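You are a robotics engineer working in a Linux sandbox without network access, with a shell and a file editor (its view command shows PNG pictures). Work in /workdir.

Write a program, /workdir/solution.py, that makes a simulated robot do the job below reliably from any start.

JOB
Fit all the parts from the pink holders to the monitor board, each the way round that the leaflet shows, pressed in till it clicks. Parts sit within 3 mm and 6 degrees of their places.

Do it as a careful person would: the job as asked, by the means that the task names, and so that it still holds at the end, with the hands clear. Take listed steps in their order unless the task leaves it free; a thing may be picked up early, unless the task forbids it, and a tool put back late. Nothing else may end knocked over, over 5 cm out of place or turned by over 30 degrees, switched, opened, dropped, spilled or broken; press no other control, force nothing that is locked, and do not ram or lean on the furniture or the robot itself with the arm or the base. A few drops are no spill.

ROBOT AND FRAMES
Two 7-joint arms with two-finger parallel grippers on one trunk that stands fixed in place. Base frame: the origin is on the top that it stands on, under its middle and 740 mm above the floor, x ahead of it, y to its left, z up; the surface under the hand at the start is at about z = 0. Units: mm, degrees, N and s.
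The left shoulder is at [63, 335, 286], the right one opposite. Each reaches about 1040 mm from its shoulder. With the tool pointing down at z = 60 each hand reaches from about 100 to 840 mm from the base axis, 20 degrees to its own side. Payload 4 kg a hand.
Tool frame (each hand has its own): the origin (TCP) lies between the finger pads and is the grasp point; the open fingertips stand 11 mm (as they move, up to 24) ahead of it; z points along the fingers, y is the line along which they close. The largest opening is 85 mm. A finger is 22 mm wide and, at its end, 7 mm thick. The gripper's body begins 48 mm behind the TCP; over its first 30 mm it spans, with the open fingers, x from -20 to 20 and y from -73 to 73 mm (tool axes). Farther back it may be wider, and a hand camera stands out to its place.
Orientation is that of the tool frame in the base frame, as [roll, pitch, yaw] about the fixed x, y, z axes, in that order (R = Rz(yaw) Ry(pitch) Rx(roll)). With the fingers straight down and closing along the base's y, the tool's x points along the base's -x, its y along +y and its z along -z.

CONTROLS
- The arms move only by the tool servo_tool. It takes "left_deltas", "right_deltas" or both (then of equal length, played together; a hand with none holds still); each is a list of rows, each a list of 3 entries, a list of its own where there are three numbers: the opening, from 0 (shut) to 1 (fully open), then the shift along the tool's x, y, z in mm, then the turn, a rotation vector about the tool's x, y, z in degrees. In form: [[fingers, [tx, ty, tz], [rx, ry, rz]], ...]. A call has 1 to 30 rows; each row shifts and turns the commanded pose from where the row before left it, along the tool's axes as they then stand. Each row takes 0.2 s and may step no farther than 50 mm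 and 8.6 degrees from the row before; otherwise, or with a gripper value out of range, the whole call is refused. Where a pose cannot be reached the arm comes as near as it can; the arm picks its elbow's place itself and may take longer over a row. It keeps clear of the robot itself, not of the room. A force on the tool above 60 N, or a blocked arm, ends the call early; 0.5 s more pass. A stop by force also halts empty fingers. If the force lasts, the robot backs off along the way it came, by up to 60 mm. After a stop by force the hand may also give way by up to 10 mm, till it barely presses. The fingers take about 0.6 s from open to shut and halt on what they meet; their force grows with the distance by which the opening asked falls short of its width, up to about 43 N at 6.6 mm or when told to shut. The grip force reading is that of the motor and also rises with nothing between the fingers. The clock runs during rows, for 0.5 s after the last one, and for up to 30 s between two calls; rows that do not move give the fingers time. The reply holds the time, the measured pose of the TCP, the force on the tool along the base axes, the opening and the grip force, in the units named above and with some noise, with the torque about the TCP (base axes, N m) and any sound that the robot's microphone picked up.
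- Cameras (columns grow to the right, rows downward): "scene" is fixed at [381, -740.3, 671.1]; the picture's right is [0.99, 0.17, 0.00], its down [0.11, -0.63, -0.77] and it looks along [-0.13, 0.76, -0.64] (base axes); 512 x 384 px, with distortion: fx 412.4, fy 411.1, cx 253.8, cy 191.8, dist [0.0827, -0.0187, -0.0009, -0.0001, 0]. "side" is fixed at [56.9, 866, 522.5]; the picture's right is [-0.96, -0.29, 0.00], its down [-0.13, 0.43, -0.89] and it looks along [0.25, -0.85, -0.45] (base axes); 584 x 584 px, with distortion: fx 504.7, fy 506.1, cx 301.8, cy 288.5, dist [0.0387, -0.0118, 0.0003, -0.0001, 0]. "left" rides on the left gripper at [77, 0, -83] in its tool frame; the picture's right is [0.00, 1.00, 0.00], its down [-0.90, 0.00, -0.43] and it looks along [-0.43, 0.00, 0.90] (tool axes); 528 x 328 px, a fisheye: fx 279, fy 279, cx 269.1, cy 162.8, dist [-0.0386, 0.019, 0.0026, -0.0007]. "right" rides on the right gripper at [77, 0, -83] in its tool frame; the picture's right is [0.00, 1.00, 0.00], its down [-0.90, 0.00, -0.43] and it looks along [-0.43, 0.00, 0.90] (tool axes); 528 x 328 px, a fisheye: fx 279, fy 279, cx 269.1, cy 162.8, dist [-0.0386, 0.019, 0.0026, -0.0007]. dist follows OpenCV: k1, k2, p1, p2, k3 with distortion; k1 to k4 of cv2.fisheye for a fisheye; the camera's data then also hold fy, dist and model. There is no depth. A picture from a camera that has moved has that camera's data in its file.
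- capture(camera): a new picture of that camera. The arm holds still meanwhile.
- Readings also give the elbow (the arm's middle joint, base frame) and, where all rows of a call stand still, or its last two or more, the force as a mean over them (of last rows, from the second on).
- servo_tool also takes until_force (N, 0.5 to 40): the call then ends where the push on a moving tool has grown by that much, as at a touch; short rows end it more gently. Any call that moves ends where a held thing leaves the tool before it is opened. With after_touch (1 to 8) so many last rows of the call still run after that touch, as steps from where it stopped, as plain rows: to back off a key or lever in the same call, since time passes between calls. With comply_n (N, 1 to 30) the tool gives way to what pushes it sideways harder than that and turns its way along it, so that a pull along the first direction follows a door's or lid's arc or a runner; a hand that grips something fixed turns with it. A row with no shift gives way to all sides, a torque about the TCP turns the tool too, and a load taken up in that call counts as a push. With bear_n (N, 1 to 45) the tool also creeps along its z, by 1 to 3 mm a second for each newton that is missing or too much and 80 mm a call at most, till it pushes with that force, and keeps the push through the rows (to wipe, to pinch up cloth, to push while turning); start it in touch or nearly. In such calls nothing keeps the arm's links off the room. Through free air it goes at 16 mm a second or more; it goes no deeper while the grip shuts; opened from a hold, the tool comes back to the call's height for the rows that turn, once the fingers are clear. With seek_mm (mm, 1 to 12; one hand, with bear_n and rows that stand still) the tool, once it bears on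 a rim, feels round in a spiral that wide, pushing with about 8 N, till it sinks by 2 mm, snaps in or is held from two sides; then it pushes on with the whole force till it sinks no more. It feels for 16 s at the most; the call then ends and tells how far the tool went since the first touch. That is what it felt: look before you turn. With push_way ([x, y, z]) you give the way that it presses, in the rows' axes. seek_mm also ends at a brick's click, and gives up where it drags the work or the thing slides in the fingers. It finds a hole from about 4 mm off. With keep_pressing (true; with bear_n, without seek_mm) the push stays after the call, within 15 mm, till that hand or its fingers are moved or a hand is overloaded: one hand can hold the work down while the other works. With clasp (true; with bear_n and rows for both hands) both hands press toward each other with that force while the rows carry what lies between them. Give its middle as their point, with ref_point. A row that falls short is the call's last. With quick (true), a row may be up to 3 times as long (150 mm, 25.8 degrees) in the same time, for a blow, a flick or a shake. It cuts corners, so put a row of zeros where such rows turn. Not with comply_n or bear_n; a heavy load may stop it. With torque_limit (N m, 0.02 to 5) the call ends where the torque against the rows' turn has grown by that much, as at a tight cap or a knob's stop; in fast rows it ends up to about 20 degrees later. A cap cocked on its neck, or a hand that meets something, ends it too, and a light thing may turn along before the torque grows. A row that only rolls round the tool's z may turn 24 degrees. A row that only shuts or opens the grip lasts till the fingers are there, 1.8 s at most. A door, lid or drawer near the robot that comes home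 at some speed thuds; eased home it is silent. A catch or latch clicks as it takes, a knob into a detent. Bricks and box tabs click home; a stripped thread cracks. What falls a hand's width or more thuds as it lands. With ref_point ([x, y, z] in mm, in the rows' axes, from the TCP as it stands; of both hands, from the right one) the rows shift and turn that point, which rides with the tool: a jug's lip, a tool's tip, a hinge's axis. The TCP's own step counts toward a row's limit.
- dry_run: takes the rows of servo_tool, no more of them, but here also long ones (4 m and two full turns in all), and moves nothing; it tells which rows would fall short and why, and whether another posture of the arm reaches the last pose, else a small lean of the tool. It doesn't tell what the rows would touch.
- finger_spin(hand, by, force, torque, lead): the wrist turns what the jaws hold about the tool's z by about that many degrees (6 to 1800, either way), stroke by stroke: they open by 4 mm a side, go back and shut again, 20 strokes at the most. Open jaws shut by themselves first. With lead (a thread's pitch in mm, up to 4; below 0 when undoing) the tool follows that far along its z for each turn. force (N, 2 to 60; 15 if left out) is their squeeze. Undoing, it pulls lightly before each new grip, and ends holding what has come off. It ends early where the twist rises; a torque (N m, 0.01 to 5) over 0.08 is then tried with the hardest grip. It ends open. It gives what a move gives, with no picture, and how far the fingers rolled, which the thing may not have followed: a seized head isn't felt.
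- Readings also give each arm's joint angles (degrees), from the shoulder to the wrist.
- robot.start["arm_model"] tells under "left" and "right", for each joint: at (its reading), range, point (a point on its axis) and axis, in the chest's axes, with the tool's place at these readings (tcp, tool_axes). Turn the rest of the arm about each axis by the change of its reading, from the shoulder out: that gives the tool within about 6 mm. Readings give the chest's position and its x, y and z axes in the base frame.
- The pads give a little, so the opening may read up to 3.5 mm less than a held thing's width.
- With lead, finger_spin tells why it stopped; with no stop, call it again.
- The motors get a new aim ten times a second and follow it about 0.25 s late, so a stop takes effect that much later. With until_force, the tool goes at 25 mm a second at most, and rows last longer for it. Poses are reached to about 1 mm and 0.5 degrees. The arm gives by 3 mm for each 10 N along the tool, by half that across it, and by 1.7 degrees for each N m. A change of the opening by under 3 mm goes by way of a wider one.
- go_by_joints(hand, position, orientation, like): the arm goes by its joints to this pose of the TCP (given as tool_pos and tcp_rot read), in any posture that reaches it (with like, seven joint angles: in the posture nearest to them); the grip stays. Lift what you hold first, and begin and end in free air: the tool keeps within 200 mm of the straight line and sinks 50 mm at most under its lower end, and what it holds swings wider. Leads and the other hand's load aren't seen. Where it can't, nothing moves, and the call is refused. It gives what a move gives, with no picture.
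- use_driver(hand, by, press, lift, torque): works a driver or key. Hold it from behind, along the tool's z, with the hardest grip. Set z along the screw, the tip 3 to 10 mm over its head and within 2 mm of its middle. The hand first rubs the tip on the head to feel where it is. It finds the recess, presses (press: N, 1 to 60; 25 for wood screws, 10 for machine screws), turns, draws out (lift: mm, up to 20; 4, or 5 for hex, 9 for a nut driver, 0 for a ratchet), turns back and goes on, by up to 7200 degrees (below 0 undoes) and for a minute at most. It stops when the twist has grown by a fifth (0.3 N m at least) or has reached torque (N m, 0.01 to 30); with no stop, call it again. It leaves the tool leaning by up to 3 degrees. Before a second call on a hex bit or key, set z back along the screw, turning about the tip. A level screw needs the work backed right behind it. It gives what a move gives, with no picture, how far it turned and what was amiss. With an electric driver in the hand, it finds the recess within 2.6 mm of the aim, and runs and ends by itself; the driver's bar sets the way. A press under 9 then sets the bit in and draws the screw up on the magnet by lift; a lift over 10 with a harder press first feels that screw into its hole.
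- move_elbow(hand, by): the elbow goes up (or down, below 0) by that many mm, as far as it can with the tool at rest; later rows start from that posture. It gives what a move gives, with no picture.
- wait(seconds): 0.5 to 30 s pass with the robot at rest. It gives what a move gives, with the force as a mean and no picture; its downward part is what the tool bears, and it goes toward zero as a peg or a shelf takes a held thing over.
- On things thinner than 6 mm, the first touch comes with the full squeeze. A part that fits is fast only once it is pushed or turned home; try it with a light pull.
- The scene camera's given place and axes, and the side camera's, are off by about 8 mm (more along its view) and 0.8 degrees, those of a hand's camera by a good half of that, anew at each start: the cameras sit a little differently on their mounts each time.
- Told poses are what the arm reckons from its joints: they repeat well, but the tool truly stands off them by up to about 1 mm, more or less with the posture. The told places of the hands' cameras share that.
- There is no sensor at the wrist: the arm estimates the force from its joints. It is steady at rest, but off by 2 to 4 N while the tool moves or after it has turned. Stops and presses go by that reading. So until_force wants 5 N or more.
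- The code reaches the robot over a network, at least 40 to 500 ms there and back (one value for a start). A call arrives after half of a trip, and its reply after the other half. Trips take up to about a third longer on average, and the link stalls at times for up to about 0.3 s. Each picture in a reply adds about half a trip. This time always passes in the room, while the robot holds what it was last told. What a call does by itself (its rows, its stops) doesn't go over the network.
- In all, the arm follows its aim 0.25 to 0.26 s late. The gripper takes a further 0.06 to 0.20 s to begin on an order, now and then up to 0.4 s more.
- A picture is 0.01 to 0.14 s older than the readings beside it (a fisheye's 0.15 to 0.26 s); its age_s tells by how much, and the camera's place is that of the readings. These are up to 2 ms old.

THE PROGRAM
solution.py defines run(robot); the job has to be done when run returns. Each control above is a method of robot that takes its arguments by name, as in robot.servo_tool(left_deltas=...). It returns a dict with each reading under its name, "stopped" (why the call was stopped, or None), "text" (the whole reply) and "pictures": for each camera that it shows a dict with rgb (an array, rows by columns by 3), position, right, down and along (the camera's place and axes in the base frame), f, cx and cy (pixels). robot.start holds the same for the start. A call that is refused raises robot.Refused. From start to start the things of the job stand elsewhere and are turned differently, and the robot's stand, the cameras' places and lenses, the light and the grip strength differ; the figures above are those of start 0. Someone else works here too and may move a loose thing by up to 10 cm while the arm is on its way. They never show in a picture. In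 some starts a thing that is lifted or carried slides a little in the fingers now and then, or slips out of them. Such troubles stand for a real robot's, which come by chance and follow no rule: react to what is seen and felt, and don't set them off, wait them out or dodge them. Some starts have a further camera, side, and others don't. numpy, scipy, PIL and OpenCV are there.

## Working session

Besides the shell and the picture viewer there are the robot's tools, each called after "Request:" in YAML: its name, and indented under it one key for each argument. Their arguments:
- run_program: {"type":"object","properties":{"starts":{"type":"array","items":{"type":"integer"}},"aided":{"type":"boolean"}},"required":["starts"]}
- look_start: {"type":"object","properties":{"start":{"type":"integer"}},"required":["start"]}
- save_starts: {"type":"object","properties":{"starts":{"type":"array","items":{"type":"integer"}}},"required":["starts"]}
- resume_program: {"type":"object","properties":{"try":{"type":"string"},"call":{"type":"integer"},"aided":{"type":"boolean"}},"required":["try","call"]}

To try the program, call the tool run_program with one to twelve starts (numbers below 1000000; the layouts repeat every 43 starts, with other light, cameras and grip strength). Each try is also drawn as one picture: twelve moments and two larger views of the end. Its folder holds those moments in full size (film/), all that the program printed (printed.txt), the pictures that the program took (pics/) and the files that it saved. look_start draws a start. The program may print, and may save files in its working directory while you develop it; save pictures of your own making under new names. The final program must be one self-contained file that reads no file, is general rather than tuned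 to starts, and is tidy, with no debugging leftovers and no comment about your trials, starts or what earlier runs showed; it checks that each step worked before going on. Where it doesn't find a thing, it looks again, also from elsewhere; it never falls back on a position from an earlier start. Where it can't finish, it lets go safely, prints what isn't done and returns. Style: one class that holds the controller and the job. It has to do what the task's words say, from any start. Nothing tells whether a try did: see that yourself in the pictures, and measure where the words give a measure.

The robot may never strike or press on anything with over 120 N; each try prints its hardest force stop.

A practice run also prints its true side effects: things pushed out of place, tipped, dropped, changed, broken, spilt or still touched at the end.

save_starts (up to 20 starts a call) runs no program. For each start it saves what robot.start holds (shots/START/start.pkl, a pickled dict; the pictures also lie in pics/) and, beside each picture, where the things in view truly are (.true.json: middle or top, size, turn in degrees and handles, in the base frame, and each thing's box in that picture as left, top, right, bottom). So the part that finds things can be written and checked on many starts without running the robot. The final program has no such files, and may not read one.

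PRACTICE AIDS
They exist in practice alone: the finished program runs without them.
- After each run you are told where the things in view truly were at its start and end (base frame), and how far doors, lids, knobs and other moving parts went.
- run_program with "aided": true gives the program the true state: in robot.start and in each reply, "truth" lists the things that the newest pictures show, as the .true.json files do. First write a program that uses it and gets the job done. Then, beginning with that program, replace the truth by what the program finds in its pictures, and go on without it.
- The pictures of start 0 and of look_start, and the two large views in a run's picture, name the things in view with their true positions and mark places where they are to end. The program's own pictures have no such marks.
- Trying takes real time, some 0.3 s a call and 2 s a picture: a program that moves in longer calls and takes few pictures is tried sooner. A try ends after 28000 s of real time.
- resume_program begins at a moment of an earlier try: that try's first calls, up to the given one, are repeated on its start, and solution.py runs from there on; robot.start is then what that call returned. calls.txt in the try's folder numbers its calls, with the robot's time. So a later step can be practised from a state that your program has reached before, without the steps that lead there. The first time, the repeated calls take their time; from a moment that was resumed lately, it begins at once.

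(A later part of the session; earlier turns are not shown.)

Request:
run_program:
  starts: [51,100,101,102,103,104,105,106,107,108,109,110]
  aided: true

```text
start 51: the program ran to its end; ended at 1911 s after 879 calls; force stops 0; side effects: none; picture: runs/029_start51/film.png
truly, at the start (base frame, mm): cell sensing card middle [325.0, 327.0, 26.0], turned -90.0 degrees; cell sensing card middle [399.0, -256.0, 26.0], turned 83.0 degrees; cell sensing card middle [337.0, -249.0, 26.0], turned -97.0 degrees; purple controller module middle [391.0, 420.0, 9.0], turned -13.0 degrees; display module middle [245.0, 375.0, 10.0], turned -141.0 degrees; red clock module middle [189.0, -149.0, 12.0], turned 130.0 degrees; round black buzzer middle [163.0, 291.0, 11.0], turned -121.0 degrees; silver knob middle [194.0, -52.0, 9.0], turned 29.0 degrees; blue relay middle [499.0, 344.0, 17.0], turned 1.0 degrees; blue relay middle [516.0, -208.0, 17.0], turned 21.0 degrees; red blade fuse middle [210.0, 132.0, 2.0], turned 7.0 degrees; yellow blade fuse middle [367.0, -176.0, 7.0], turned 108.0 degrees; green terminal plug middle [226.0, 9.0, 12.0], turned 57.0 degrees; orange terminal plug middle [389.0, 353.0, 17.0], turned 72.0 degrees; monitor main board middle [355.0, 55.0, 19.0], turned -90.0 degrees; monitor board leaflet middle [608.0, 53.0, 133.0], turned -92.0 degrees
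truly, at the end (base frame, mm): cell sensing card middle [333.0, 51.0, 36.0], turned -90.0 degrees; cell sensing card middle [361.0, 51.0, 36.0], turned -90.0 degrees; cell sensing card middle [305.0, 51.0, 36.0], turned -90.0 degrees; purple controller module middle [351.0, 127.0, 27.0], turned -90.0 degrees; display module middle [399.0, 115.0, 28.0], turned -90.0 degrees; red clock module middle [398.0, -35.0, 26.0], turned -90.0 degrees; round black buzzer middle [399.0, 9.0, 29.0], turned 90.0 degrees; silver knob middle [399.0, 49.0, 34.0], turned -47.0 degrees; blue relay middle [313.0, 0.0, 34.0], turned -89.0 degrees; blue relay middle [355.0, 1.0, 34.0], turned -90.0 degrees; red blade fuse middle [356.0, -38.0, 28.0], turned -90.0 degrees; yellow blade fuse middle [314.0, -39.0, 28.0], turned 90.0 degrees; green terminal plug middle [305.0, 143.0, 29.0], turned 90.0 degrees; orange terminal plug middle [305.0, 103.0, 29.0], turned 90.0 degrees; yellow banana plug middle [215.0, -467.0, 7.0], turned -90.0 degrees; red banana plug middle [255.0, -437.0, 7.0], turned -90.0 degrees
truly, parts that move: door lever turns from 0 (shut) to 40 (open) degrees: -0 at the start, -0 to -0 on the way, -0 at the end
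[113] card: it is in its socket but has not clicked
[502] red fuse: something is in the way
[669] yellow fuse: it does not go in
[733] orange plug: it slipped out of the fingers
[753] orange plug: it slipped out of the fingers
[879] All parts are fitted.

start 100: the program ran to its end; ended at 1524 s after 704 calls; force stops 0; side effects: none; picture: runs/029_start100/film.png
truly, at the start (base frame, mm): cell sensing card middle [295.0, 338.0, 26.0], turned -95.0 degrees; cell sensing card middle [447.0, -210.0, 26.0], turned 90.0 degrees; cell sensing card middle [385.0, -209.0, 26.0], turned -90.0 degrees; purple controller module middle [291.0, 428.0, 9.0], turned -139.0 degrees; display module middle [444.0, 333.0, 12.0], turned 172.0 degrees; red clock module middle [402.0, -156.0, 13.0], turned -7.0 degrees; round black buzzer middle [185.0, 394.0, 12.0], turned -94.0 degrees; silver knob middle [529.0, -250.0, 9.0], turned -167.0 degrees; blue relay middle [178.0, 67.0, 17.0], turned -179.0 degrees; blue relay middle [369.0, -324.0, 17.0], turned -59.0 degrees; red blade fuse middle [388.0, 206.0, 5.0], turned 2.0 degrees; yellow blade fuse middle [83.0, -38.0, 2.0], turned 98.0 degrees; green terminal plug middle [126.0, 76.0, 12.0], turned -37.0 degrees; orange terminal plug middle [151.0, -65.0, 12.0], turned 16.0 degrees; monitor main board middle [355.0, 55.0, 19.0], turned -90.0 degrees; monitor board leaflet middle [604.0, 6.0, 133.0], turned -90.0 degrees
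truly, at the end (base frame, mm): cell sensing card middle [305.0, 52.0, 36.0], turned -90.0 degrees; cell sensing card middle [361.0, 51.0, 36.0], turned -90.0 degrees; cell sensing card middle [333.0, 52.0, 36.0], turned -90.0 degrees; purple controller module middle [351.0, 127.0, 27.0], turned -90.0 degrees; display module middle [399.0, 115.0, 28.0], turned -90.0 degrees; red clock module middle [397.0, -35.0, 26.0], turned -90.0 degrees; round black buzzer middle [399.0, 9.0, 29.0], turned -90.0 degrees; silver knob middle [399.0, 49.0, 34.0], turned 7.0 degrees; blue relay middle [355.0, 2.0, 34.0], turned -89.0 degrees; blue relay middle [313.0, 1.0, 34.0], turned -91.0 degrees; red blade fuse middle [355.0, -37.0, 28.0], turned -90.0 degrees; yellow blade fuse middle [313.0, -37.0, 28.0], turned 90.0 degrees; green terminal plug middle [305.0, 144.0, 29.0], turned 90.0 degrees; orange terminal plug middle [305.0, 104.0, 29.0], turned 90.0 degrees; yellow banana plug middle [215.0, -466.0, 7.0], turned -90.0 degrees; red banana plug middle [255.0, -436.0, 7.0], turned -90.0 degrees
[297] buzzer: it slipped out of the fingers
[619] green plug: something is in the way
[621] putting a part aside: it slipped out of the fingers
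[704] All parts are fitted.

start 101: the program ran to its end; ended at 1695 s after 720 calls; force stops 0; side effects: none; picture: runs/029_start101/film.png
truly, at the start (base frame, mm): cell sensing card middle [325.0, 327.0, 26.0], turned -90.0 degrees; cell sensing card middle [445.0, -217.0, 26.0], turned 90.0 degrees; cell sensing card middle [383.0, -217.0, 26.0], turned -90.0 degrees; purple controller module middle [139.0, 154.0, 9.0], turned 66.0 degrees; display module middle [477.0, 3.0, 10.0], turned 82.0 degrees; red clock module middle [238.0, -253.0, 11.0], turned 44.0 degrees; round black buzzer middle [264.0, 407.0, 11.0], turned -60.0 degrees; silver knob middle [309.0, -330.0, 9.0], turned 159.0 degrees; blue relay middle [126.0, 31.0, 17.0], turned -155.0 degrees; blue relay middle [482.0, 161.0, 17.0], turned -40.0 degrees; red blade fuse middle [357.0, 195.0, 2.0], turned 161.0 degrees; yellow blade fuse middle [527.0, -245.0, 2.0], turned 86.0 degrees; green terminal plug middle [212.0, -32.0, 12.0], turned -161.0 degrees; orange terminal plug middle [198.0, 41.0, 12.0], turned -130.0 degrees; monitor main board middle [355.0, 55.0, 19.0], turned -90.0 degrees; monitor board leaflet middle [617.0, 55.0, 133.0], turned -90.0 degrees
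truly, at the end (base frame, mm): cell sensing card middle [305.0, 51.0, 36.0], turned -90.0 degrees; cell sensing card middle [361.0, 51.0, 36.0], turned -90.0 degrees; cell sensing card middle [333.0, 51.0, 36.0], turned -90.0 degrees; purple controller module middle [351.0, 127.0, 27.0], turned -90.0 degrees; display module middle [399.0, 115.0, 28.0], turned -90.0 degrees; red clock module middle [397.0, -35.0, 27.0], turned -90.0 degrees; round black buzzer middle [399.0, 9.0, 29.0], turned -90.0 degrees; silver knob middle [399.0, 49.0, 34.0], turned 102.0 degrees; blue relay middle [313.0, 1.0, 34.0], turned -90.0 degrees; blue relay middle [355.0, 1.0, 34.0], turned -89.0 degrees; red blade fuse middle [355.0, -38.0, 28.0], turned -90.0 degrees; yellow blade fuse middle [313.0, -38.0, 28.0], turned 90.0 degrees; green terminal plug middle [305.0, 143.0, 29.0], turned -90.0 degrees; orange terminal plug middle [305.0, 103.0, 28.0], turned 90.0 degrees; yellow banana plug middle [215.0, -467.0, 7.0], turned -90.0 degrees; red banana plug middle [255.0, -437.0, 7.0], turned -90.0 degrees
[297] buzzer: the fingers missed it
[308] buzzer: it is not where it was
[720] All parts are fitted.

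start 102: the program ran to its end; ended at 1702 s after 815 calls; force stops 0; side effects: none; picture: runs/029_start102/film.png
truly, at the start (base frame, mm): cell sensing card middle [337.0, 331.0, 26.0], turned -86.0 degrees; cell sensing card middle [403.0, -218.0, 26.0], turned 86.0 degrees; cell sensing card middle [341.0, -213.0, 26.0], turned -94.0 degrees; purple controller module middle [199.0, -28.0, 9.0], turned -92.0 degrees; display module middle [234.0, 68.0, 10.0], turned 93.0 degrees; red clock module middle [176.0, -141.0, 8.0], turned 102.0 degrees; round black buzzer middle [132.0, 225.0, 11.0], turned 93.0 degrees; silver knob middle [484.0, -241.0, 9.0], turned -169.0 degrees; blue relay middle [224.0, 159.0, 17.0], turned -128.0 degrees; blue relay middle [115.0, 77.0, 17.0], turned 22.0 degrees; red blade fuse middle [225.0, 315.0, 2.0], turned 38.0 degrees; yellow blade fuse middle [471.0, 3.0, 2.0], turned -71.0 degrees; green terminal plug middle [514.0, -190.0, 12.0], turned 149.0 degrees; orange terminal plug middle [463.0, 103.0, 12.0], turned 97.0 degrees; pink parts holder middle [370.0, 293.0, 8.0], turned -86.0 degrees; monitor main board middle [355.0, 55.0, 19.0], turned -90.0 degrees
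truly, at the end (base frame, mm): cell sensing card middle [305.0, 50.0, 36.0], turned -90.0 degrees; cell sensing card middle [361.0, 50.0, 36.0], turned -90.0 degrees; cell sensing card middle [333.0, 50.0, 36.0], turned -90.0 degrees; purple controller module middle [351.0, 126.0, 27.0], turned -90.0 degrees; display module middle [399.0, 114.0, 28.0], turned -90.0 degrees; red clock module middle [397.0, -36.0, 27.0], turned -90.0 degrees; round black buzzer middle [399.0, 8.0, 29.0], turned -90.0 degrees; silver knob middle [399.0, 48.0, 34.0], turned -137.0 degrees; blue relay middle [314.0, 0.0, 34.0], turned -90.0 degrees; blue relay middle [355.0, 0.0, 34.0], turned -89.0 degrees; red blade fuse middle [356.0, -38.0, 29.0], turned -90.0 degrees; yellow blade fuse middle [314.0, -39.0, 28.0], turned 90.0 degrees; green terminal plug middle [305.0, 142.0, 29.0], turned 90.0 degrees; orange terminal plug middle [305.0, 102.0, 29.0], turned -90.0 degrees; yellow banana plug middle [215.0, -466.0, 7.0], turned -90.0 degrees; red banana plug middle [255.0, -436.0, 7.0], turned -90.0 degrees
[550] yellow fuse: it is in its socket but has not clicked
[572] yellow fuse: the hand has no room to put it there
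[663] yellow fuse: it is in its socket but has not clicked
[815] All parts are fitted.

start 103: the program ran to its end; ended at 1575 s after 650 calls; force stops 0; side effects: none; picture: runs/029_start103/film.png
truly, at the start (base frame, mm): cell sensing card middle [325.0, 327.0, 26.0], turned -90.0 degrees; cell sensing card middle [391.0, -228.0, 26.0], turned 105.0 degrees; cell sensing card middle [331.0, -245.0, 26.0], turned -75.0 degrees; purple controller module middle [432.0, 409.0, 9.0], turned -118.0 degrees; display module middle [588.0, 343.0, 10.0], turned -67.0 degrees; red clock module middle [137.0, -49.0, 8.0], turned 57.0 degrees; round black buzzer middle [202.0, 120.0, 11.0], turned -170.0 degrees; silver knob middle [175.0, 0.0, 9.0], turned -16.0 degrees; blue relay middle [495.0, 288.0, 12.0], turned -12.0 degrees; blue relay middle [154.0, 159.0, 17.0], turned 20.0 degrees; red blade fuse middle [382.0, 211.0, 7.0], turned 122.0 degrees; yellow blade fuse middle [305.0, -271.0, 7.0], turned 99.0 degrees; green terminal plug middle [475.0, -313.0, 12.0], turned 110.0 degrees; orange terminal plug middle [136.0, 264.0, 12.0], turned -95.0 degrees; monitor main board middle [355.0, 55.0, 19.0], turned -90.0 degrees; monitor board leaflet middle [608.0, 53.0, 133.0], turned -89.0 degrees
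truly, at the end (base frame, mm): cell sensing card middle [304.0, 52.0, 36.0], turned -90.0 degrees; cell sensing card middle [360.0, 52.0, 36.0], turned -90.0 degrees; cell sensing card middle [332.0, 51.0, 36.0], turned -90.0 degrees; purple controller module middle [351.0, 127.0, 27.0], turned -90.0 degrees; display module middle [398.0, 115.0, 28.0], turned -90.0 degrees; red clock module middle [396.0, -35.0, 26.0], turned -90.0 degrees; round black buzzer middle [398.0, 9.0, 29.0], turned 90.0 degrees; silver knob middle [398.0, 49.0, 34.0], turned 135.0 degrees; blue relay middle [354.0, 1.0, 34.0], turned -91.0 degrees; blue relay middle [312.0, 2.0, 34.0], turned -90.0 degrees; red blade fuse middle [354.0, -38.0, 28.0], turned -90.0 degrees; yellow blade fuse middle [312.0, -37.0, 28.0], turned -90.0 degrees; green terminal plug middle [304.0, 144.0, 29.0], turned -90.0 degrees; orange terminal plug middle [305.0, 103.0, 29.0], turned -90.0 degrees; yellow banana plug middle [215.0, -466.0, 7.0], turned -90.0 degrees; red banana plug middle [255.0, -436.0, 7.0], turned -90.0 degrees
truly, parts that move: door lever turns from 0 (shut) to 40 (open) degrees: -0 at the start, -0 to -0 on the way, -0 at the end
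[650] All parts are fitted.

start 104: the program ran to its end; ended at 1426 s after 646 calls; force stops 0; side effects: none; picture: runs/029_start104/film.png
truly, at the start (base frame, mm): cell sensing card middle [325.0, 327.0, 26.0], turned -90.0 degrees; cell sensing card middle [456.0, -226.0, 26.0], turned 94.0 degrees; cell sensing card middle [394.0, -230.0, 26.0], turned -86.0 degrees; purple controller module middle [435.0, 240.0, 13.0], turned 173.0 degrees; display module middle [358.0, 381.0, 10.0], turned -2.0 degrees; red clock module middle [185.0, -337.0, 8.0], turned 107.0 degrees; round black buzzer middle [261.0, 298.0, 16.0], turned 113.0 degrees; silver knob middle [405.0, -133.0, 14.0], turned -138.0 degrees; blue relay middle [521.0, 324.0, 17.0], turned -72.0 degrees; blue relay middle [166.0, 55.0, 17.0], turned 114.0 degrees; red blade fuse middle [155.0, 147.0, 2.0], turned 138.0 degrees; yellow blade fuse middle [147.0, -176.0, 2.0], turned 75.0 degrees; green terminal plug middle [323.0, -310.0, 12.0], turned 134.0 degrees; orange terminal plug middle [495.0, 284.0, 12.0], turned 142.0 degrees; monitor main board middle [355.0, 55.0, 19.0], turned -90.0 degrees; monitor board leaflet middle [617.0, 55.0, 133.0], turned -90.0 degrees
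truly, at the end (base frame, mm): cell sensing card middle [305.0, 51.0, 36.0], turned -90.0 degrees; cell sensing card middle [361.0, 52.0, 36.0], turned -90.0 degrees; cell sensing card middle [333.0, 51.0, 36.0], turned -90.0 degrees; purple controller module middle [351.0, 127.0, 27.0], turned -90.0 degrees; display module middle [399.0, 115.0, 28.0], turned -90.0 degrees; red clock module middle [397.0, -35.0, 26.0], turned -90.0 degrees; round black buzzer middle [399.0, 9.0, 29.0], turned 90.0 degrees; silver knob middle [399.0, 49.0, 34.0], turned -108.0 degrees; blue relay middle [313.0, 1.0, 34.0], turned -90.0 degrees; blue relay middle [355.0, 1.0, 34.0], turned -90.0 degrees; red blade fuse middle [355.0, -38.0, 28.0], turned -90.0 degrees; yellow blade fuse middle [313.0, -38.0, 28.0], turned -90.0 degrees; green terminal plug middle [305.0, 143.0, 29.0], turned -90.0 degrees; orange terminal plug middle [305.0, 103.0, 29.0], turned -90.0 degrees; yellow banana plug middle [215.0, -466.0, 7.0], turned -90.0 degrees; red banana plug middle [255.0, -436.0, 7.0], turned -90.0 degrees
[145] card: it does not show clearly between the fingers
[646] All parts are fitted.

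start 105: the program ran to its end; ended at 1441 s after 625 calls; force stops 0; side effects: none; picture: runs/029_start105/film.png
truly, at the start (base frame, mm): cell sensing card middle [333.0, 270.0, 26.0], turned -87.0 degrees; cell sensing card middle [446.0, -266.0, 26.0], turned 89.0 degrees; cell sensing card middle [384.0, -265.0, 26.0], turned -91.0 degrees; purple controller module middle [236.0, 318.0, 12.0], turned 104.0 degrees; display module middle [443.0, 371.0, 10.0], turned 0.0 degrees; red clock module middle [187.0, 86.0, 8.0], turned 34.0 degrees; round black buzzer middle [269.0, 374.0, 11.0], turned -177.0 degrees; silver knob middle [546.0, -347.0, 9.0], turned 165.0 degrees; blue relay middle [149.0, 179.0, 17.0], turned 173.0 degrees; blue relay middle [210.0, -108.0, 17.0], turned -156.0 degrees; red blade fuse middle [190.0, 146.0, 2.0], turned -11.0 degrees; yellow blade fuse middle [200.0, -174.0, 2.0], turned 5.0 degrees; green terminal plug middle [306.0, -229.0, 17.0], turned 60.0 degrees; orange terminal plug middle [489.0, 95.0, 12.0], turned -169.0 degrees; monitor main board middle [355.0, 5.0, 19.0], turned -90.0 degrees; monitor board leaflet middle [617.0, 5.0, 133.0], turned -90.0 degrees
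truly, at the end (base frame, mm): cell sensing card middle [305.0, -2.0, 36.0], turned -88.0 degrees; cell sensing card middle [361.0, -1.0, 36.0], turned -88.0 degrees; cell sensing card middle [333.0, -1.0, 36.0], turned -88.0 degrees; purple controller module middle [349.0, 75.0, 27.0], turned -88.0 degrees; display module middle [397.0, 64.0, 28.0], turned -88.0 degrees; red clock module middle [400.0, -86.0, 26.0], turned -88.0 degrees; round black buzzer middle [400.0, -42.0, 29.0], turned -88.0 degrees; silver knob middle [399.0, -2.0, 34.0], turned 44.0 degrees; blue relay middle [315.0, -52.0, 34.0], turned -89.0 degrees; blue relay middle [357.0, -52.0, 34.0], turned -89.0 degrees; red blade fuse middle [358.0, -91.0, 28.0], turned -88.0 degrees; yellow blade fuse middle [316.0, -92.0, 28.0], turned 92.0 degrees; green terminal plug middle [303.0, 89.0, 29.0], turned -89.0 degrees; orange terminal plug middle [304.0, 49.0, 29.0], turned -88.0 degrees; yellow banana plug middle [215.0, -516.0, 7.0], turned -90.0 degrees; red banana plug middle [255.0, -486.0, 7.0], turned -90.0 degrees
truly, parts that move: door lever turns from 0 (shut) to 40 (open) degrees: -0 at the start, -0 to -0 on the way, -0 at the end
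[286] buzzer: the arm finds no way
[625] All parts are fitted.

start 106: the program ran to its end; ended at 1588 s after 645 calls; force stops 0; side effects: none; picture: runs/029_start106/film.png
truly, at the start (base frame, mm): cell sensing card middle [286.0, 267.0, 26.0], turned -88.0 degrees; cell sensing card middle [395.0, -267.0, 26.0], turned 90.0 degrees; cell sensing card middle [333.0, -267.0, 26.0], turned -90.0 degrees; purple controller module middle [195.0, 188.0, 12.0], turned 155.0 degrees; display module middle [66.0, 221.0, 10.0], turned -161.0 degrees; red clock module middle [448.0, -345.0, 8.0], turned -48.0 degrees; round black buzzer middle [207.0, 343.0, 11.0], turned -156.0 degrees; silver knob middle [318.0, -209.0, 14.0], turned 25.0 degrees; blue relay middle [391.0, 346.0, 17.0], turned -64.0 degrees; blue relay middle [57.0, -169.0, 17.0], turned -75.0 degrees; red blade fuse middle [113.0, 67.0, 2.0], turned -149.0 degrees; yellow blade fuse middle [472.0, -253.0, 2.0], turned 160.0 degrees; green terminal plug middle [157.0, -80.0, 12.0], turned -33.0 degrees; orange terminal plug middle [163.0, -9.0, 12.0], turned -55.0 degrees; monitor board leaflet middle [567.0, 5.0, 133.0], turned -90.0 degrees; monitor main board middle [305.0, 5.0, 19.0], turned -90.0 degrees
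truly, at the end (base frame, mm): cell sensing card middle [283.0, 1.0, 36.0], turned -90.0 degrees; cell sensing card middle [311.0, 1.0, 36.0], turned -90.0 degrees; cell sensing card middle [255.0, 1.0, 36.0], turned -90.0 degrees; purple controller module middle [301.0, 77.0, 27.0], turned -90.0 degrees; display module middle [349.0, 65.0, 28.0], turned -90.0 degrees; red clock module middle [347.0, -85.0, 27.0], turned -90.0 degrees; round black buzzer middle [349.0, -41.0, 29.0], turned -90.0 degrees; silver knob middle [349.0, -1.0, 34.0], turned 35.0 degrees; blue relay middle [263.0, -49.0, 34.0], turned -90.0 degrees; blue relay middle [305.0, -49.0, 35.0], turned -90.0 degrees; red blade fuse middle [305.0, -88.0, 28.0], turned -90.0 degrees; yellow blade fuse middle [263.0, -88.0, 28.0], turned -90.0 degrees; green terminal plug middle [255.0, 93.0, 29.0], turned 90.0 degrees; orange terminal plug middle [255.0, 53.0, 28.0], turned -91.0 degrees; yellow banana plug middle [165.0, -517.0, 7.0], turned -90.0 degrees; blue banana plug middle [245.0, -510.0, 7.0], turned -90.0 degrees
[452] red fuse: it slipped out of the fingers
[645] All parts are fitted.

start 107: the program ran to its end; ended at 1756 s after 798 calls; force stops 0; side effects: none; picture: runs/029_start107/film.png
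truly, at the start (base frame, mm): cell sensing card middle [275.0, 277.0, 26.0], turned -90.0 degrees; cell sensing card middle [395.0, -267.0, 26.0], turned 90.0 degrees; cell sensing card middle [333.0, -267.0, 26.0], turned -90.0 degrees; purple controller module middle [142.0, 31.0, 9.0], turned 7.0 degrees; display module middle [42.0, 201.0, 10.0], turned 92.0 degrees; red clock module middle [296.0, -358.0, 8.0], turned 128.0 degrees; round black buzzer middle [419.0, -2.0, 11.0], turned -133.0 degrees; silver knob middle [183.0, -167.0, 14.0], turned -145.0 degrees; blue relay middle [524.0, 275.0, 17.0], turned 115.0 degrees; blue relay middle [239.0, -158.0, 22.0], turned -164.0 degrees; red blade fuse middle [192.0, 332.0, 2.0], turned -39.0 degrees; yellow blade fuse middle [427.0, -247.0, 7.0], turned 159.0 degrees; green terminal plug middle [186.0, 88.0, 12.0], turned -94.0 degrees; orange terminal plug middle [240.0, 208.0, 17.0], turned 23.0 degrees; monitor board leaflet middle [558.0, 21.0, 133.0], turned -89.0 degrees; pink parts holder middle [305.0, -227.0, 8.0], turned -90.0 degrees
truly, at the end (base frame, mm): cell sensing card middle [255.0, 1.0, 36.0], turned -90.0 degrees; cell sensing card middle [311.0, 1.0, 36.0], turned -90.0 degrees; cell sensing card middle [283.0, 1.0, 36.0], turned -90.0 degrees; purple controller module middle [301.0, 77.0, 27.0], turned -90.0 degrees; display module middle [349.0, 65.0, 28.0], turned -90.0 degrees; red clock module middle [347.0, -85.0, 26.0], turned -90.0 degrees; round black buzzer middle [349.0, -41.0, 29.0], turned 90.0 degrees; silver knob middle [349.0, -1.0, 34.0], turned 123.0 degrees; blue relay middle [305.0, -49.0, 34.0], turned -89.0 degrees; blue relay middle [263.0, -50.0, 34.0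], turned -89.0 degrees; red blade fuse middle [305.0, -88.0, 28.0], turned -90.0 degrees; yellow blade fuse middle [263.0, -88.0, 28.0], turned 90.0 degrees; green terminal plug middle [255.0, 93.0, 29.0], turned -90.0 degrees; orange terminal plug middle [255.0, 53.0, 28.0], turned -90.0 degrees; yellow banana plug middle [165.0, -517.0, 7.0], turned -90.0 degrees; blue banana plug middle [245.0, -510.0, 7.0], turned -90.0 degrees
[381] knob: it has moved
[531] red fuse: it is not where it was
[798] All parts are fitted.

start 108: the program ran to its end; ended at 1853 s after 835 calls; force stops 0; side effects: none; picture: runs/029_start108/film.png
truly, at the start (base frame, mm): cell sensing card middle [336.0, 316.0, 26.0], turned -92.0 degrees; cell sensing card middle [445.0, -217.0, 26.0], turned 90.0 degrees; cell sensing card middle [383.0, -217.0, 26.0], turned -90.0 degrees; purple controller module middle [206.0, 402.0, 9.0], turned 82.0 degrees; display module middle [452.0, 402.0, 10.0], turned 180.0 degrees; red clock module middle [206.0, 39.0, 8.0], turned 26.0 degrees; round black buzzer middle [480.0, 256.0, 16.0], turned -68.0 degrees; silver knob middle [371.0, -93.0, 11.0], turned 169.0 degrees; blue relay middle [332.0, 435.0, 17.0], turned -165.0 degrees; blue relay middle [622.0, -190.0, 17.0], turned -55.0 degrees; red blade fuse middle [157.0, 338.0, 2.0], turned -6.0 degrees; yellow blade fuse middle [467.0, -288.0, 2.0], turned -61.0 degrees; green terminal plug middle [311.0, -83.0, 6.0], turned -176.0 degrees; orange terminal plug middle [473.0, 121.0, 12.0], turned -156.0 degrees; monitor main board middle [355.0, 55.0, 19.0], turned -90.0 degrees; pink parts holder middle [365.0, 275.0, 8.0], turned -92.0 degrees
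truly, at the end (base frame, mm): cell sensing card middle [305.0, 52.0, 36.0], turned -90.0 degrees; cell sensing card middle [361.0, 53.0, 36.0], turned -90.0 degrees; cell sensing card middle [333.0, 52.0, 36.0], turned -90.0 degrees; purple controller module middle [351.0, 128.0, 27.0], turned -90.0 degrees; display module middle [399.0, 116.0, 28.0], turned -90.0 degrees; red clock module middle [397.0, -34.0, 26.0], turned -90.0 degrees; round black buzzer middle [399.0, 10.0, 29.0], turned 90.0 degrees; silver knob middle [399.0, 50.0, 34.0], turned 136.0 degrees; blue relay middle [313.0, 2.0, 34.0], turned -90.0 degrees; blue relay middle [355.0, 2.0, 34.0], turned -90.0 degrees; red blade fuse middle [355.0, -37.0, 28.0], turned -90.0 degrees; yellow blade fuse middle [313.0, -36.0, 29.0], turned 90.0 degrees; green terminal plug middle [305.0, 144.0, 29.0], turned -90.0 degrees; orange terminal plug middle [305.0, 105.0, 29.0], turned -90.0 degrees; yellow banana plug middle [215.0, -466.0, 7.0], turned -90.0 degrees; red banana plug middle [255.0, -436.0, 7.0], turned -90.0 degrees
[117] card: it slipped out of the fingers
[137] card: it slipped out of the fingers
[533] red fuse: the arm finds no way
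[564] red fuse: the arm finds no way
[835] All parts are fitted.

start 109: the program ran to its end; ended at 1356 s after 660 calls; force stops 0; side effects: none; picture: runs/029_start109/film.png
truly, at the start (base frame, mm): cell sensing card middle [266.0, 370.0, 26.0], turned -91.0 degrees; cell sensing card middle [359.0, -157.0, 26.0], turned 103.0 degrees; cell sensing card middle [299.0, -172.0, 26.0], turned -77.0 degrees; purple controller module middle [503.0, 380.0, 9.0], turned -86.0 degrees; display module middle [327.0, 369.0, 15.0], turned 125.0 degrees; red clock module middle [226.0, -215.0, 13.0], turned -21.0 degrees; round black buzzer middle [235.0, 286.0, 16.0], turned -97.0 degrees; silver knob middle [125.0, 118.0, 9.0], turned -111.0 degrees; blue relay middle [424.0, 110.0, 17.0], turned 0.0 degrees; blue relay middle [134.0, 52.0, 17.0], turned 69.0 degrees; red blade fuse middle [237.0, 453.0, 2.0], turned 47.0 degrees; yellow blade fuse middle [452.0, -248.0, 2.0], turned 91.0 degrees; green terminal plug middle [426.0, 2.0, 12.0], turned -34.0 degrees; orange terminal plug middle [109.0, 452.0, 12.0], turned 172.0 degrees; monitor board leaflet middle [567.0, 105.0, 133.0], turned -90.0 degrees; monitor main board middle [305.0, 105.0, 19.0], turned -90.0 degrees
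truly, at the end (base frame, mm): cell sensing card middle [309.0, 102.0, 36.0], turned -89.0 degrees; cell sensing card middle [281.0, 101.0, 36.0], turned -89.0 degrees; cell sensing card middle [253.0, 100.0, 36.0], turned -89.0 degrees; purple controller module middle [297.0, 177.0, 27.0], turned -89.0 degrees; display module middle [345.0, 166.0, 28.0], turned -89.0 degrees; red clock module middle [346.0, 16.0, 26.0], turned -89.0 degrees; round black buzzer middle [347.0, 60.0, 29.0], turned -89.0 degrees; silver knob middle [347.0, 100.0, 34.0], turned 128.0 degrees; blue relay middle [262.0, 51.0, 34.0], turned -89.0 degrees; blue relay middle [304.0, 51.0, 34.0], turned -89.0 degrees; red blade fuse middle [304.0, 12.0, 28.0], turned -89.0 degrees; yellow blade fuse middle [262.0, 12.0, 28.0], turned 91.0 degrees; green terminal plug middle [251.0, 192.0, 29.0], turned -89.0 degrees; orange terminal plug middle [252.0, 152.0, 28.0], turned 91.0 degrees; yellow banana plug middle [165.0, -417.0, 7.0], turned -90.0 degrees; cell test jig middle [392.0, -625.0, 29.0], turned -90.0 degrees
truly, parts that move: door lever turns from 0 (shut) to 40 (open) degrees: -0 at the start, -0 to -0 on the way, -0 at the end
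[574] orange plug: the arm finds no way
[660] All parts are fitted.

start 110: the program ran to its end; ended at 1484 s after 725 calls; force stops 0; side effects: none; picture: runs/029_start110/film.png
truly, at the start (base frame, mm): cell sensing card middle [312.0, 330.0, 26.0], turned -90.0 degrees; cell sensing card middle [343.0, -229.0, 26.0], turned 93.0 degrees; cell sensing card middle [281.0, -231.0, 26.0], turned -87.0 degrees; purple controller module middle [470.0, 363.0, 12.0], turned 6.0 degrees; display module middle [196.0, 379.0, 10.0], turned -146.0 degrees; red clock module middle [119.0, 17.0, 8.0], turned 106.0 degrees; round black buzzer middle [374.0, 406.0, 11.0], turned 173.0 degrees; silver knob middle [180.0, 113.0, 9.0], turned 124.0 degrees; blue relay middle [134.0, 204.0, 17.0], turned 25.0 degrees; blue relay middle [306.0, -151.0, 13.0], turned 91.0 degrees; red blade fuse middle [322.0, 198.0, 2.0], turned -163.0 degrees; yellow blade fuse middle [252.0, -178.0, 7.0], turned 8.0 degrees; green terminal plug middle [167.0, -29.0, 12.0], turned -107.0 degrees; orange terminal plug middle [236.0, 130.0, 12.0], turned -3.0 degrees; monitor main board middle [355.0, 55.0, 19.0], turned -90.0 degrees; pink parts holder middle [343.0, 290.0, 8.0], turned -90.0 degrees
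truly, at the end (base frame, mm): cell sensing card middle [330.0, 52.0, 36.0], turned -89.0 degrees; cell sensing card middle [358.0, 53.0, 36.0], turned -89.0 degrees; cell sensing card middle [302.0, 52.0, 36.0], turned -89.0 degrees; purple controller module middle [347.0, 128.0, 27.0], turned -89.0 degrees; display module middle [395.0, 117.0, 28.0], turned -89.0 degrees; red clock module middle [396.0, -33.0, 26.0], turned -89.0 degrees; round black buzzer middle [397.0, 11.0, 29.0], turned 91.0 degrees; silver knob middle [396.0, 52.0, 34.0], turned 169.0 degrees; blue relay middle [312.0, 2.0, 34.0], turned -89.0 degrees; blue relay middle [353.0, 3.0, 34.0], turned -88.0 degrees; red blade fuse middle [354.0, -37.0, 29.0], turned -89.0 degrees; yellow blade fuse middle [312.0, -37.0, 28.0], turned 91.0 degrees; green terminal plug middle [301.0, 144.0, 29.0], turned -89.0 degrees; orange terminal plug middle [302.0, 104.0, 29.0], turned -89.0 degrees; yellow banana plug middle [215.0, -466.0, 7.0], turned -90.0 degrees; red banana plug middle [255.0, -436.0, 7.0], turned -90.0 degrees
[187] display: it slipped out of the fingers
[532] yellow fuse: the fingers missed it
[544] yellow fuse: it is not where it was
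[634] orange plug: it slipped out of the fingers
[725] All parts are fitted.
```

```bash
cd /workdir && cat tools/fin.py | head -30; tools/py tools/fin.py 029 2>&1 | cut -c1-200 | tail -30; tools/py x/tilts.py 029 | cut -c1-200
```

```text
"""fin.py RUN...: last true state of every part against its seat (board frame)"""
from runlog import *
ZC={'card':36,'display':27.2,'controller':26.6,'clock':26,'buzzer':28.5,'knob':34,'relay':34,'red fuse':27.5,'yellow fuse':27.5,'orange plug':28.7,'green plug':28.7}
for run in sys.argv[1:]:
    R=load(run); S=SimpleNamespace(**R.E[-1][1]); best={}; B=None
    for c in range(R.off+1,R.off+len(R.L)):
        n,k,r=R.at(c)
        if n!='capture': continue
        for t in r.get('truth') or []:
            if t['name']=='monitor main board': B=yawed(t['yaw'],(*t['centre'][:2],0))
        for t in r.get('truth') or []:
            if t['name'] in KIND and B is not None:
                p=apply(inverse(B),np.array(t['centre'],float))
                for i,(kind,seat) in enumerate(STEPS):
                    if kind==KIND[t['name']] and math.dist(p[:2],seat[:2])<10: best[i]=(p[0]-seat[0],p[1]-seat[1],p[2]-ZC[kind],t['tilt'],0 if kind=='knob' else (t['yaw']-math.degrees(math.atan2(B[1,0],B[0,0]))+90*(2-(kind in EITHER_WAY)))%(180*(2-(kind in EITHER_WAY)))-90*(2-(kind in EITHER_WAY)))
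    print(run,len(best),'| '+' | '.join(f"{STEPS[i][0]} {np.round(b,1).tolist()}" for i,b in sorted(best.items()) if max(abs(b[0]),abs(b[1]))>1.7 or abs(b[2])>1.2 or b[3]>2 or abs(b[4])>2.5))
Traceback (most recent call last):
  File "/workdir/tools/fin.py", line 5, in <module>
    R=load(run); S=SimpleNamespace(**R.E[-1][1]); best={}; B=None
  File "/workdir/tools/runlog.py", line 4, in load
    L,E=pickle.load(open(f'/workdir/runs/{run}/log.pkl','rb'))
                    ~~~~^^^^^^^^^^^^^^^^^^^^^^^^^^^^^^^^^^^^^
FileNotFoundError: [Errno 2] No such file or directory: '/workdir/runs/029/log.pkl'
card 35 final [ 4 19 10  2] aim [ 4 17 10  4]
      3 3 29_100 121 0.0 8 14 False False
      3 1 29_108 88 0.0 8 14 False False
display 12 final [3 9] aim [6 6]
controller 12 final [0 9 2 0 1] aim [2 7 1 0 2]
      4 1 29_107 266 0.0 52 11 True True
clock 12 final [4 1 4 3] aim [2 3 6 1]
      3 2 29_106 268 15.0 34 11 True True
      3 2 29_100 260 0.0 34 11 True True
      3 1 29_102 263 15.0 34 11 True True
buzzer 12 final [3 8 1] aim [0 1 3 6 2]
knob 12 final [12] aim [2 5 4 1]
relay 24 final [3 9 9 2 0 1] aim [ 4  9 10  1]
      5 1 29_100 439 0.0 15 11 True True
      3 3 29_104 469 0.0 15 11 True True
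      3 2 29_107 509 0.0 15 11 True True
red fuse 12 final [2 9 0 1] aim [0 5 4 2 1]
      3 3 29_102 477 -30.0 18 11 True True
yellow fuse 12 final [ 0 11  1] aim [2 2 4 3 0 1]
orange plug 12 final [1 7 1 2 0 0 0 0 1] aim [5 4 1 1 0 0 0 1]
      8 7 29_110 660 -30.0 13 14 False False
      3 3 29_105 562 0.0 12 14 False True
      3 1 29_51 777 0.0 12 11 True True
green plug 12 final [1 8 3] aim [3 6 3]
```

```bash
cd /workdir && grep -n -B30 -A12 "green plug: something" runs/029_start100/out.txt | cut -c1-230
```

```text
559-[587]     servo l {'until_force': 6} t 1241.4 [306.2, 103.5, 57.7] F [-2.0, 1.1, 0.6] op 13.3 31.8  row 9 (left hand): the force on the tool changed by as much as was asked; the c 
560-[588]     servo l {'bear_n': 9, 'push_way': [-0.0, 0.01, 1.0]} t 1243.6 [306.2, 103.6, 56.2] F [-3.8, 1.5, 8.5] op 13.3 31.2 [-3.83, 1.32, 7.92]   
561-[589]     servo l {'bear_n': 14, 'push_way': [0.0, 0.01, 1.0]} t 1245.9 [306.5, 103.5, 51.1] F [-3.9, 1.4, 10.3] op 13.3 31.2 [-3.67, 2.13, 10.86] HEARD snap  
562-[589]    press True off [-0.4 -0.2 -1.7] 13.5s
563-[590]     servo l  t 1248.1 [306.4, 103.5, 51.1] F [-1.1, 0.6, 1.1] op 27.3 0.0 [-1.09, 0.55, 1.17]   
564-[591]     servo l  t 1250.3 [306.8, 103.6, 88.2] F [-1.0, 2.0, -2.3] op 27.3 0.1 [-1.02, 1.83, -2.06]   
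565-[593]    refit_board [355.4  58.3  -0.5] [-0.15, -0.32, -0.0] 0.1s
566-[593]    track orange plug q 0.87 e 0.73 [305.9 105.4  28.9] yaw -90.2 tilt 2 | err [ 0.9  1.4 -0.1] yaw 90.0 tilt 1 moved [0.9 0.5 0.1] [-1.6  0.2 -0.2] 0.0s
567-[593] ===== 13 green plug real 1191 s
568-[594]     servo l  t 1254.2 [307.2, 102.7, 91.1] F [-1.1, 2.4, -1.3] op 27.3 0.1 [-1.21, 2.56, -1.4]   
569-[595]     servo l  t 1256.4 [307.2, 102.8, 91.0] F [-0.9, 2.1, -1.1] op 84.7 0.1 [-0.9, 2.18, -1.09]   
570-[596]     go_by l  t 1259.2 [189.4, 83.9, 97.0] F [1.1, 1.1, -0.5] op 84.7 0.0   [ 46  20 -19 134  14  28   9]
571-[599]     go_by l  t 1265.2 [107.8, 85.4, 101.3] F [3.4, -0.9, -3.8] op 84.7 0.0   [ 36  25 -56 137  39  34  84]
572-[602]     go_by l  t 1271.0 [239.9, 81.5, 97.6] F [4.2, -1.8, -4.7] op 84.7 0.1   [ 25  26 -37 128  28  34 152]
573-[604]    fit_part green plug q 1.27 e 0.76 [126.2  77.4  11.3] yaw 143.7 tilt 0 | err [ 0.2  1.4 -0.7] yaw -37.0 tilt 0 0.7s
574-[604]    choose_grip direct True right cost 0.7 w 12 lean 0.0 tilts 0 0 open 27.0 tip [0.  0.  9.3] to [305.4 146.7  17.6] 0.2s
575-[605]     go_by l  t 1278.1 [180.2, 599.9, 320.2] F [-0.2, 1.6, -1.1] op 84.7 0.0   [-52  -2  14 106   0  76 111]
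576-[606]     servo r  t 1280.3 [180.6, -600.0, 320.0] F [-1.6, -1.6, 0.2] op 27.3 0.1 [-1.52, -1.56, 0.03]   
577-[607]     go_by r  t 1287.8 [329.9, -399.8, 144.8] F [-0.2, -2.7, 0.1] op 26.9 0.1   [ 12  12  31 131  -9  40 -64]
578-[608]     go_by r  t 1291.8 [125.6, 77.1, 90.7] F [-0.8, -2.4, 0.4] op 26.9 0.1   [  72   32  -13  110   12   39 -128]
579-[610]    track green plug q 1.21 e 0.72 [126.3  76.2  11.3] yaw 143.5 tilt 0 | err [ 0.3  0.2 -0.7] yaw -37.0 tilt 0 moved [-0.8  0.9 -0. ] [-0.  -0.  -0.1] 0.2s
580-[611]     servo r {'until_force': 7} t 1295.2 [126.0, 76.9, 63.8] F [0.1, 0.4, 1.4] op 26.9 0.0   
581-[612]     servo r {'until_force': 7} t 1297.5 [126.5, 76.1, 34.0] F [0.1, 0.3, -1.8] op 26.9 0.1   
582-[613]     servo r  t 1299.5 [126.5, 76.2, 34.2] F [-0.1, -0.1, -2.0] op 12.2 13.1 [-0.04, -0.02, -1.83]   
583-[614]     servo r  t 1302.1 [126.6, 75.6, 101.1] F [0.7, -1.2, -1.3] op 12.2 15.3 [0.76, -1.34, -1.33]   
584-[615]     go_by r  t 1310.4 [305.6, 147.6, 100.7] F [0.1, -0.3, -2.1] op 12.2 15.3   [ 56  43 -12  83  10  55  19]
585-[617]    track green plug q 0.65 e 0.69 [305.7 146.5  78.5] yaw -90.0 tilt 1 | err [0.7 0.5 0.5] yaw 90.0 tilt 0 moved [0.8 0.3 0.8] [-0.1 -1.4 -0.1] 0.1s
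586-[617]    refit_board [356.2  54.8  -0.5] [-0.09, 0.04, -0.04] 0.1s
587-[618]     servo r {'until_force': 7} t 1314.4 [304.0, 145.1, 68.6] F [0.7, 0.1, 1.8] op 9.1 0.7  row 9 (right hand): the force on the tool changed by as much as was asked; the  
588-[619]     servo r {'until_force': 7} t 1315.7 [304.3, 144.3, 68.4] F [-0.8, -1.7, 1.3] op 9.1 0.1  row 3 (right hand): the force on the tool changed by as much as was asked; the  
589:[619] !! green plug: something is in the way
590-[619] ===== 13 green plug real 1243 s
591-[620]     servo r  t 1317.5 [304.2, 144.9, 100.7] F [-0.9, -0.9, -2.7] op 9.1 0.0 [-0.99, -1.17, -2.34]   
592-[621]     go_by r  t 1322.7 [204.2, 144.5, 100.4] F [2.7, -2.1, -2.3] op 9.1 0.1   [ 65  39 -11  93   8  49 100]
593-[621] !! putting a part aside: it slipped out of the fingers
594-[622]     go_by r  t 1324.9 [422.7, -45.5, 195.3] F [0.2, -0.1, -1.5] op 9.1 0.0   [ 55  26  14  96   4  58 116]
595-[623]     go_by r  t 1328.1 [179.4, -600.0, 320.2] F [-1.3, -0.2, -0.1] op 9.1 0.0   [  9  -8  68 107   8  76 147]
596-[624]     go_by l  t 1337.7 [248.3, 413.8, 233.5] F [0.1, 2.1, -2.2] op 84.7 0.1   [-24  -9   0 129   0  60 -62]
597-[627]     go_by l  t 1341.6 [422.0, 395.2, 309.8] F [-0.6, 1.4, -0.8] op 84.7 0.0   [-10   9   1  96   0  75 -73]
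598-[630]     go_by l  t 1344.9 [390.3, 241.7, 266.6] F [0.4, 1.9, -0.7] op 84.7 0.1   [ 13   8  -2 106   0  66 -91]
599-[633]     go_by l  t 1348.4 [196.7, 208.4, 265.6] F [0.0, 0.5, 0.1] op 84.7 0.0   [  21  -15  -15  126   -4   68 -114]
600-[636]     go_by l  t 1352.2 [357.9, 69.9, 235.8] F [-1.2, 0.4, -1.7] op 84.7 0.1   [  26   18  -20  101    6   63 -134]
601-[639]     go_by l  t 1358.4 [180.2, 600.0, 320.3] F [3.1, -0.6, -4.6] op 84.7 0.0   [ -52   -2   14  106    0   76 -114]
```

```bash
cd /workdir && tools/py tools/fin.py $(cd runs; ls -d 029_*) 2>&1 | cut -c1-250; cat x/tilts.py; grep -n "orange plug" runs/029_start110/out.txt | tail -22 | cut -c1-230
```

```text
029_start100 14 | 
029_start101 14 | 
029_start102 14 | red fuse [-1.0, 1.0, 1.5, 3.0, -0.0]
029_start103 14 | 
029_start104 14 | relay [-0.5, 0.0, 0.0, 3.0, 0.0]
029_start105 14 | 
029_start106 14 | 
029_start107 14 | relay [0.5, 0.0, 0.0, 3.0, 1.0]
029_start108 14 | yellow fuse [-1.0, 0.0, 1.5, 0.0, 0.0]
029_start109 14 | 
029_start110 14 | red fuse [1.0, 0.4, 1.5, 0.0, 0.0] | orange plug [0.1, 0.8, 0.3, 6.0, 0.0]
029_start51 14 | orange plug [-0.0, 0.0, 0.3, 3.0, 0.0]
from runlog import *
import os,collections,sys
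st=collections.defaultdict(list)
for run in sorted(os.listdir('runs')):
    if run[:3]<sys.argv[1] or run=='025_start31' or not os.path.exists(f'runs/{run}/log.pkl'): continue
    R=load(run); aims=[(c,SimpleNamespace(**s)) for c,s in R.E if s['held'] is not None and c+2-R.off<len(R.L) and R.at(c+1)[0]=='wait' and R.at(c+2)[0]=='capture']
    for c,S in aims:
        k=S.held.kind; h=S.held.hand
        nxt=next((d for d in range(c+3,min(c+14,R.off+len(R.L))) if R.at(d)[0]=='capture'),None)
        if nxt is None: continue
        snap=[d for d in range(c+3,nxt) if isinstance(R.at(d)[2],dict) and 'snap' in R.at(d)[2].get('heard','')]
        if not snap: continue
        T=toolpose(readings(R,snap[0]),h); cen=apply(T@inverse(S.held.tool),model(k).centre)
        def tr(d):
            ts=[t for t in R.at(d)[2].get('truth',[]) if KIND.get(t['name'])==k and math.dist(t['centre'][:2],cen[:2])<12]
            return ts[0]['tilt'] if ts else -1
        g=grips(k)[S.held.key[1]]
        st[k].append((tr(nxt),tr(c+2),run[1:].replace('start',''),c,g.lean,round(S.held.width),R.at(snap[0])[1].get('bear_n',0),'seek_mm' in R.at(snap[0])[1],any('seek_mm' in R.at(d)[1] for d in range(c+3,snap[0]+1))))
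for k,v in st.items():
    print(k,len(v),'final',np.bincount([max(0,x[0]) for x in v]),'aim',np.bincount([max(0,x[1]) for x in v]))
    for x in sorted(v,reverse=True):
        if x[0]>=3: print('     ',*x)
63:[64]    fit_part orange plug q 0.83 e 0.58 [234.9 129.8  11.3] yaw 174.0 tilt 0 | err [-1.1 -0.2 -0.7] yaw -3.0 tilt 0 2.8s
64:[64]    spot_part orange plug q 0.83 e 0.58 [234.9 129.8  11.3] yaw 174.0 tilt 0 | err [-1.1 -0.2 -0.7] yaw -3.0 tilt 0 11.3s
342:[353]    track orange plug q 1.26 e 0.69 [235.  129.7  11.3] yaw 176.0 tilt 1 | err [-1.  -0.3 -0.7] yaw -3.0 tilt 0 moved [-0.1  0.1  0. ] [-0.7  0.2  1.9] 0.1s
468:[485]    track orange plug q 0.90 e 0.59 [236.3 131.   11.6] yaw 175.5 tilt 1 | err [ 0.3  1.  -0.4] yaw -3.0 tilt 0 moved [-1.2 -1.4  0.3] [ 1.6  0.4 -0.5] 0.1s
542:[578]    fit_part orange plug q 0.76 e 0.53 [234.9 129.7  11.3] yaw 177.3 tilt 0 | err [-1.1 -0.3 -0.7] yaw -3.0 tilt 0 0.4s
543:[578]    spot_part orange plug q 0.76 e 0.53 [234.9 129.7  11.3] yaw 177.3 tilt 0 | err [-1.1 -0.3 -0.7] yaw -3.0 tilt 0 1.4s
580:[614] ===== 12 orange plug real 1152 s
587:[625]    fit_part orange plug q 1.08 e 0.67 [235.8 130.9  11.3] yaw -3.2 tilt 0 | err [-0.2  0.9 -0.7] yaw -3.0 tilt 0 0.5s
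591:[629]    track orange plug q 1.02 e 0.65 [235.9 130.7  11.3] yaw 176.7 tilt 0 | err [-0.1  0.7 -0.7] yaw -3.0 tilt 0 moved [-0.1  0.2 -0. ] [ 0.   0.  -0.1] 0.1s
597:[634] !! orange plug: it slipped out of the fingers
598:[634] ===== 12 orange plug real 1180 s
604:[644]    track orange plug q 0.00 e 0.40 [301.4 104.9  23.1] yaw -87.5 tilt 1 | err [ 62.4 -18.1  17.1] yaw -30.0 tilt 90 moved [ 0.2  0.2 -5.7] [-1.2 -0.1  1. ] 0.2s
605:[644]    fit_part orange plug q 1.23 e 0.64 [237.9 124.2   6.2] yaw -29.8 tilt 88 | err [-1.1  1.2  0.2] yaw -30.0 tilt 90 0.6s
606:[644]    spot_part orange plug q 1.23 e 0.64 [237.9 124.2   6.2] yaw -29.8 tilt 88 | err [-1.1  1.2  0.2] yaw -30.0 tilt 90 1.1s
612:[650]    track orange plug q 1.20 e 0.54 [237.2 124.8   6.2] yaw 150.2 tilt 88 | err [-1.8  1.8  0.2] yaw -30.0 tilt 90 moved [ 0.9 -0.  -0.1] [ 0. -0.  0.] 0.1s
619:[658]    track orange plug q 0.73 e 0.46 [299.5 104.9  78.2] yaw 91.4 tilt 10 | err [-2.5 -0.1  0.2] yaw -88.0 tilt 3 moved [-0.2  1.7  0.3] [-9.4  0.4 -0.3] 0.1s
623:[662]    track orange plug q 0.23 e 0.42 [300.1 103.5  41. ] yaw 91.0 tilt 0 | err [-2.9 -0.5  0. ] yaw -89.0 tilt 7 moved [ 0.2  0.3 -0.3] [0.1 0.1 0. ] 0.1s
635:[671]    track orange plug q 0.80 e 0.58 [298.9 103.1  28.5] yaw -88.8 tilt 1 | err [-4.1 -0.9 -0.5] yaw -89.0 tilt 8 moved [-0.4  0.7 -0.4] [-0.5  0.7  0.6] 0.0s
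692:[723]    track orange plug q 0.64 e 0.53 [301.9 104.8  29.3] yaw -89.8 tilt 4 | err [-0.1  0.8  0.3] yaw -89.0 tilt 6 moved [-0.4  0.7  0.5] [-3.8  1.5 -1.2] 0.1s
```

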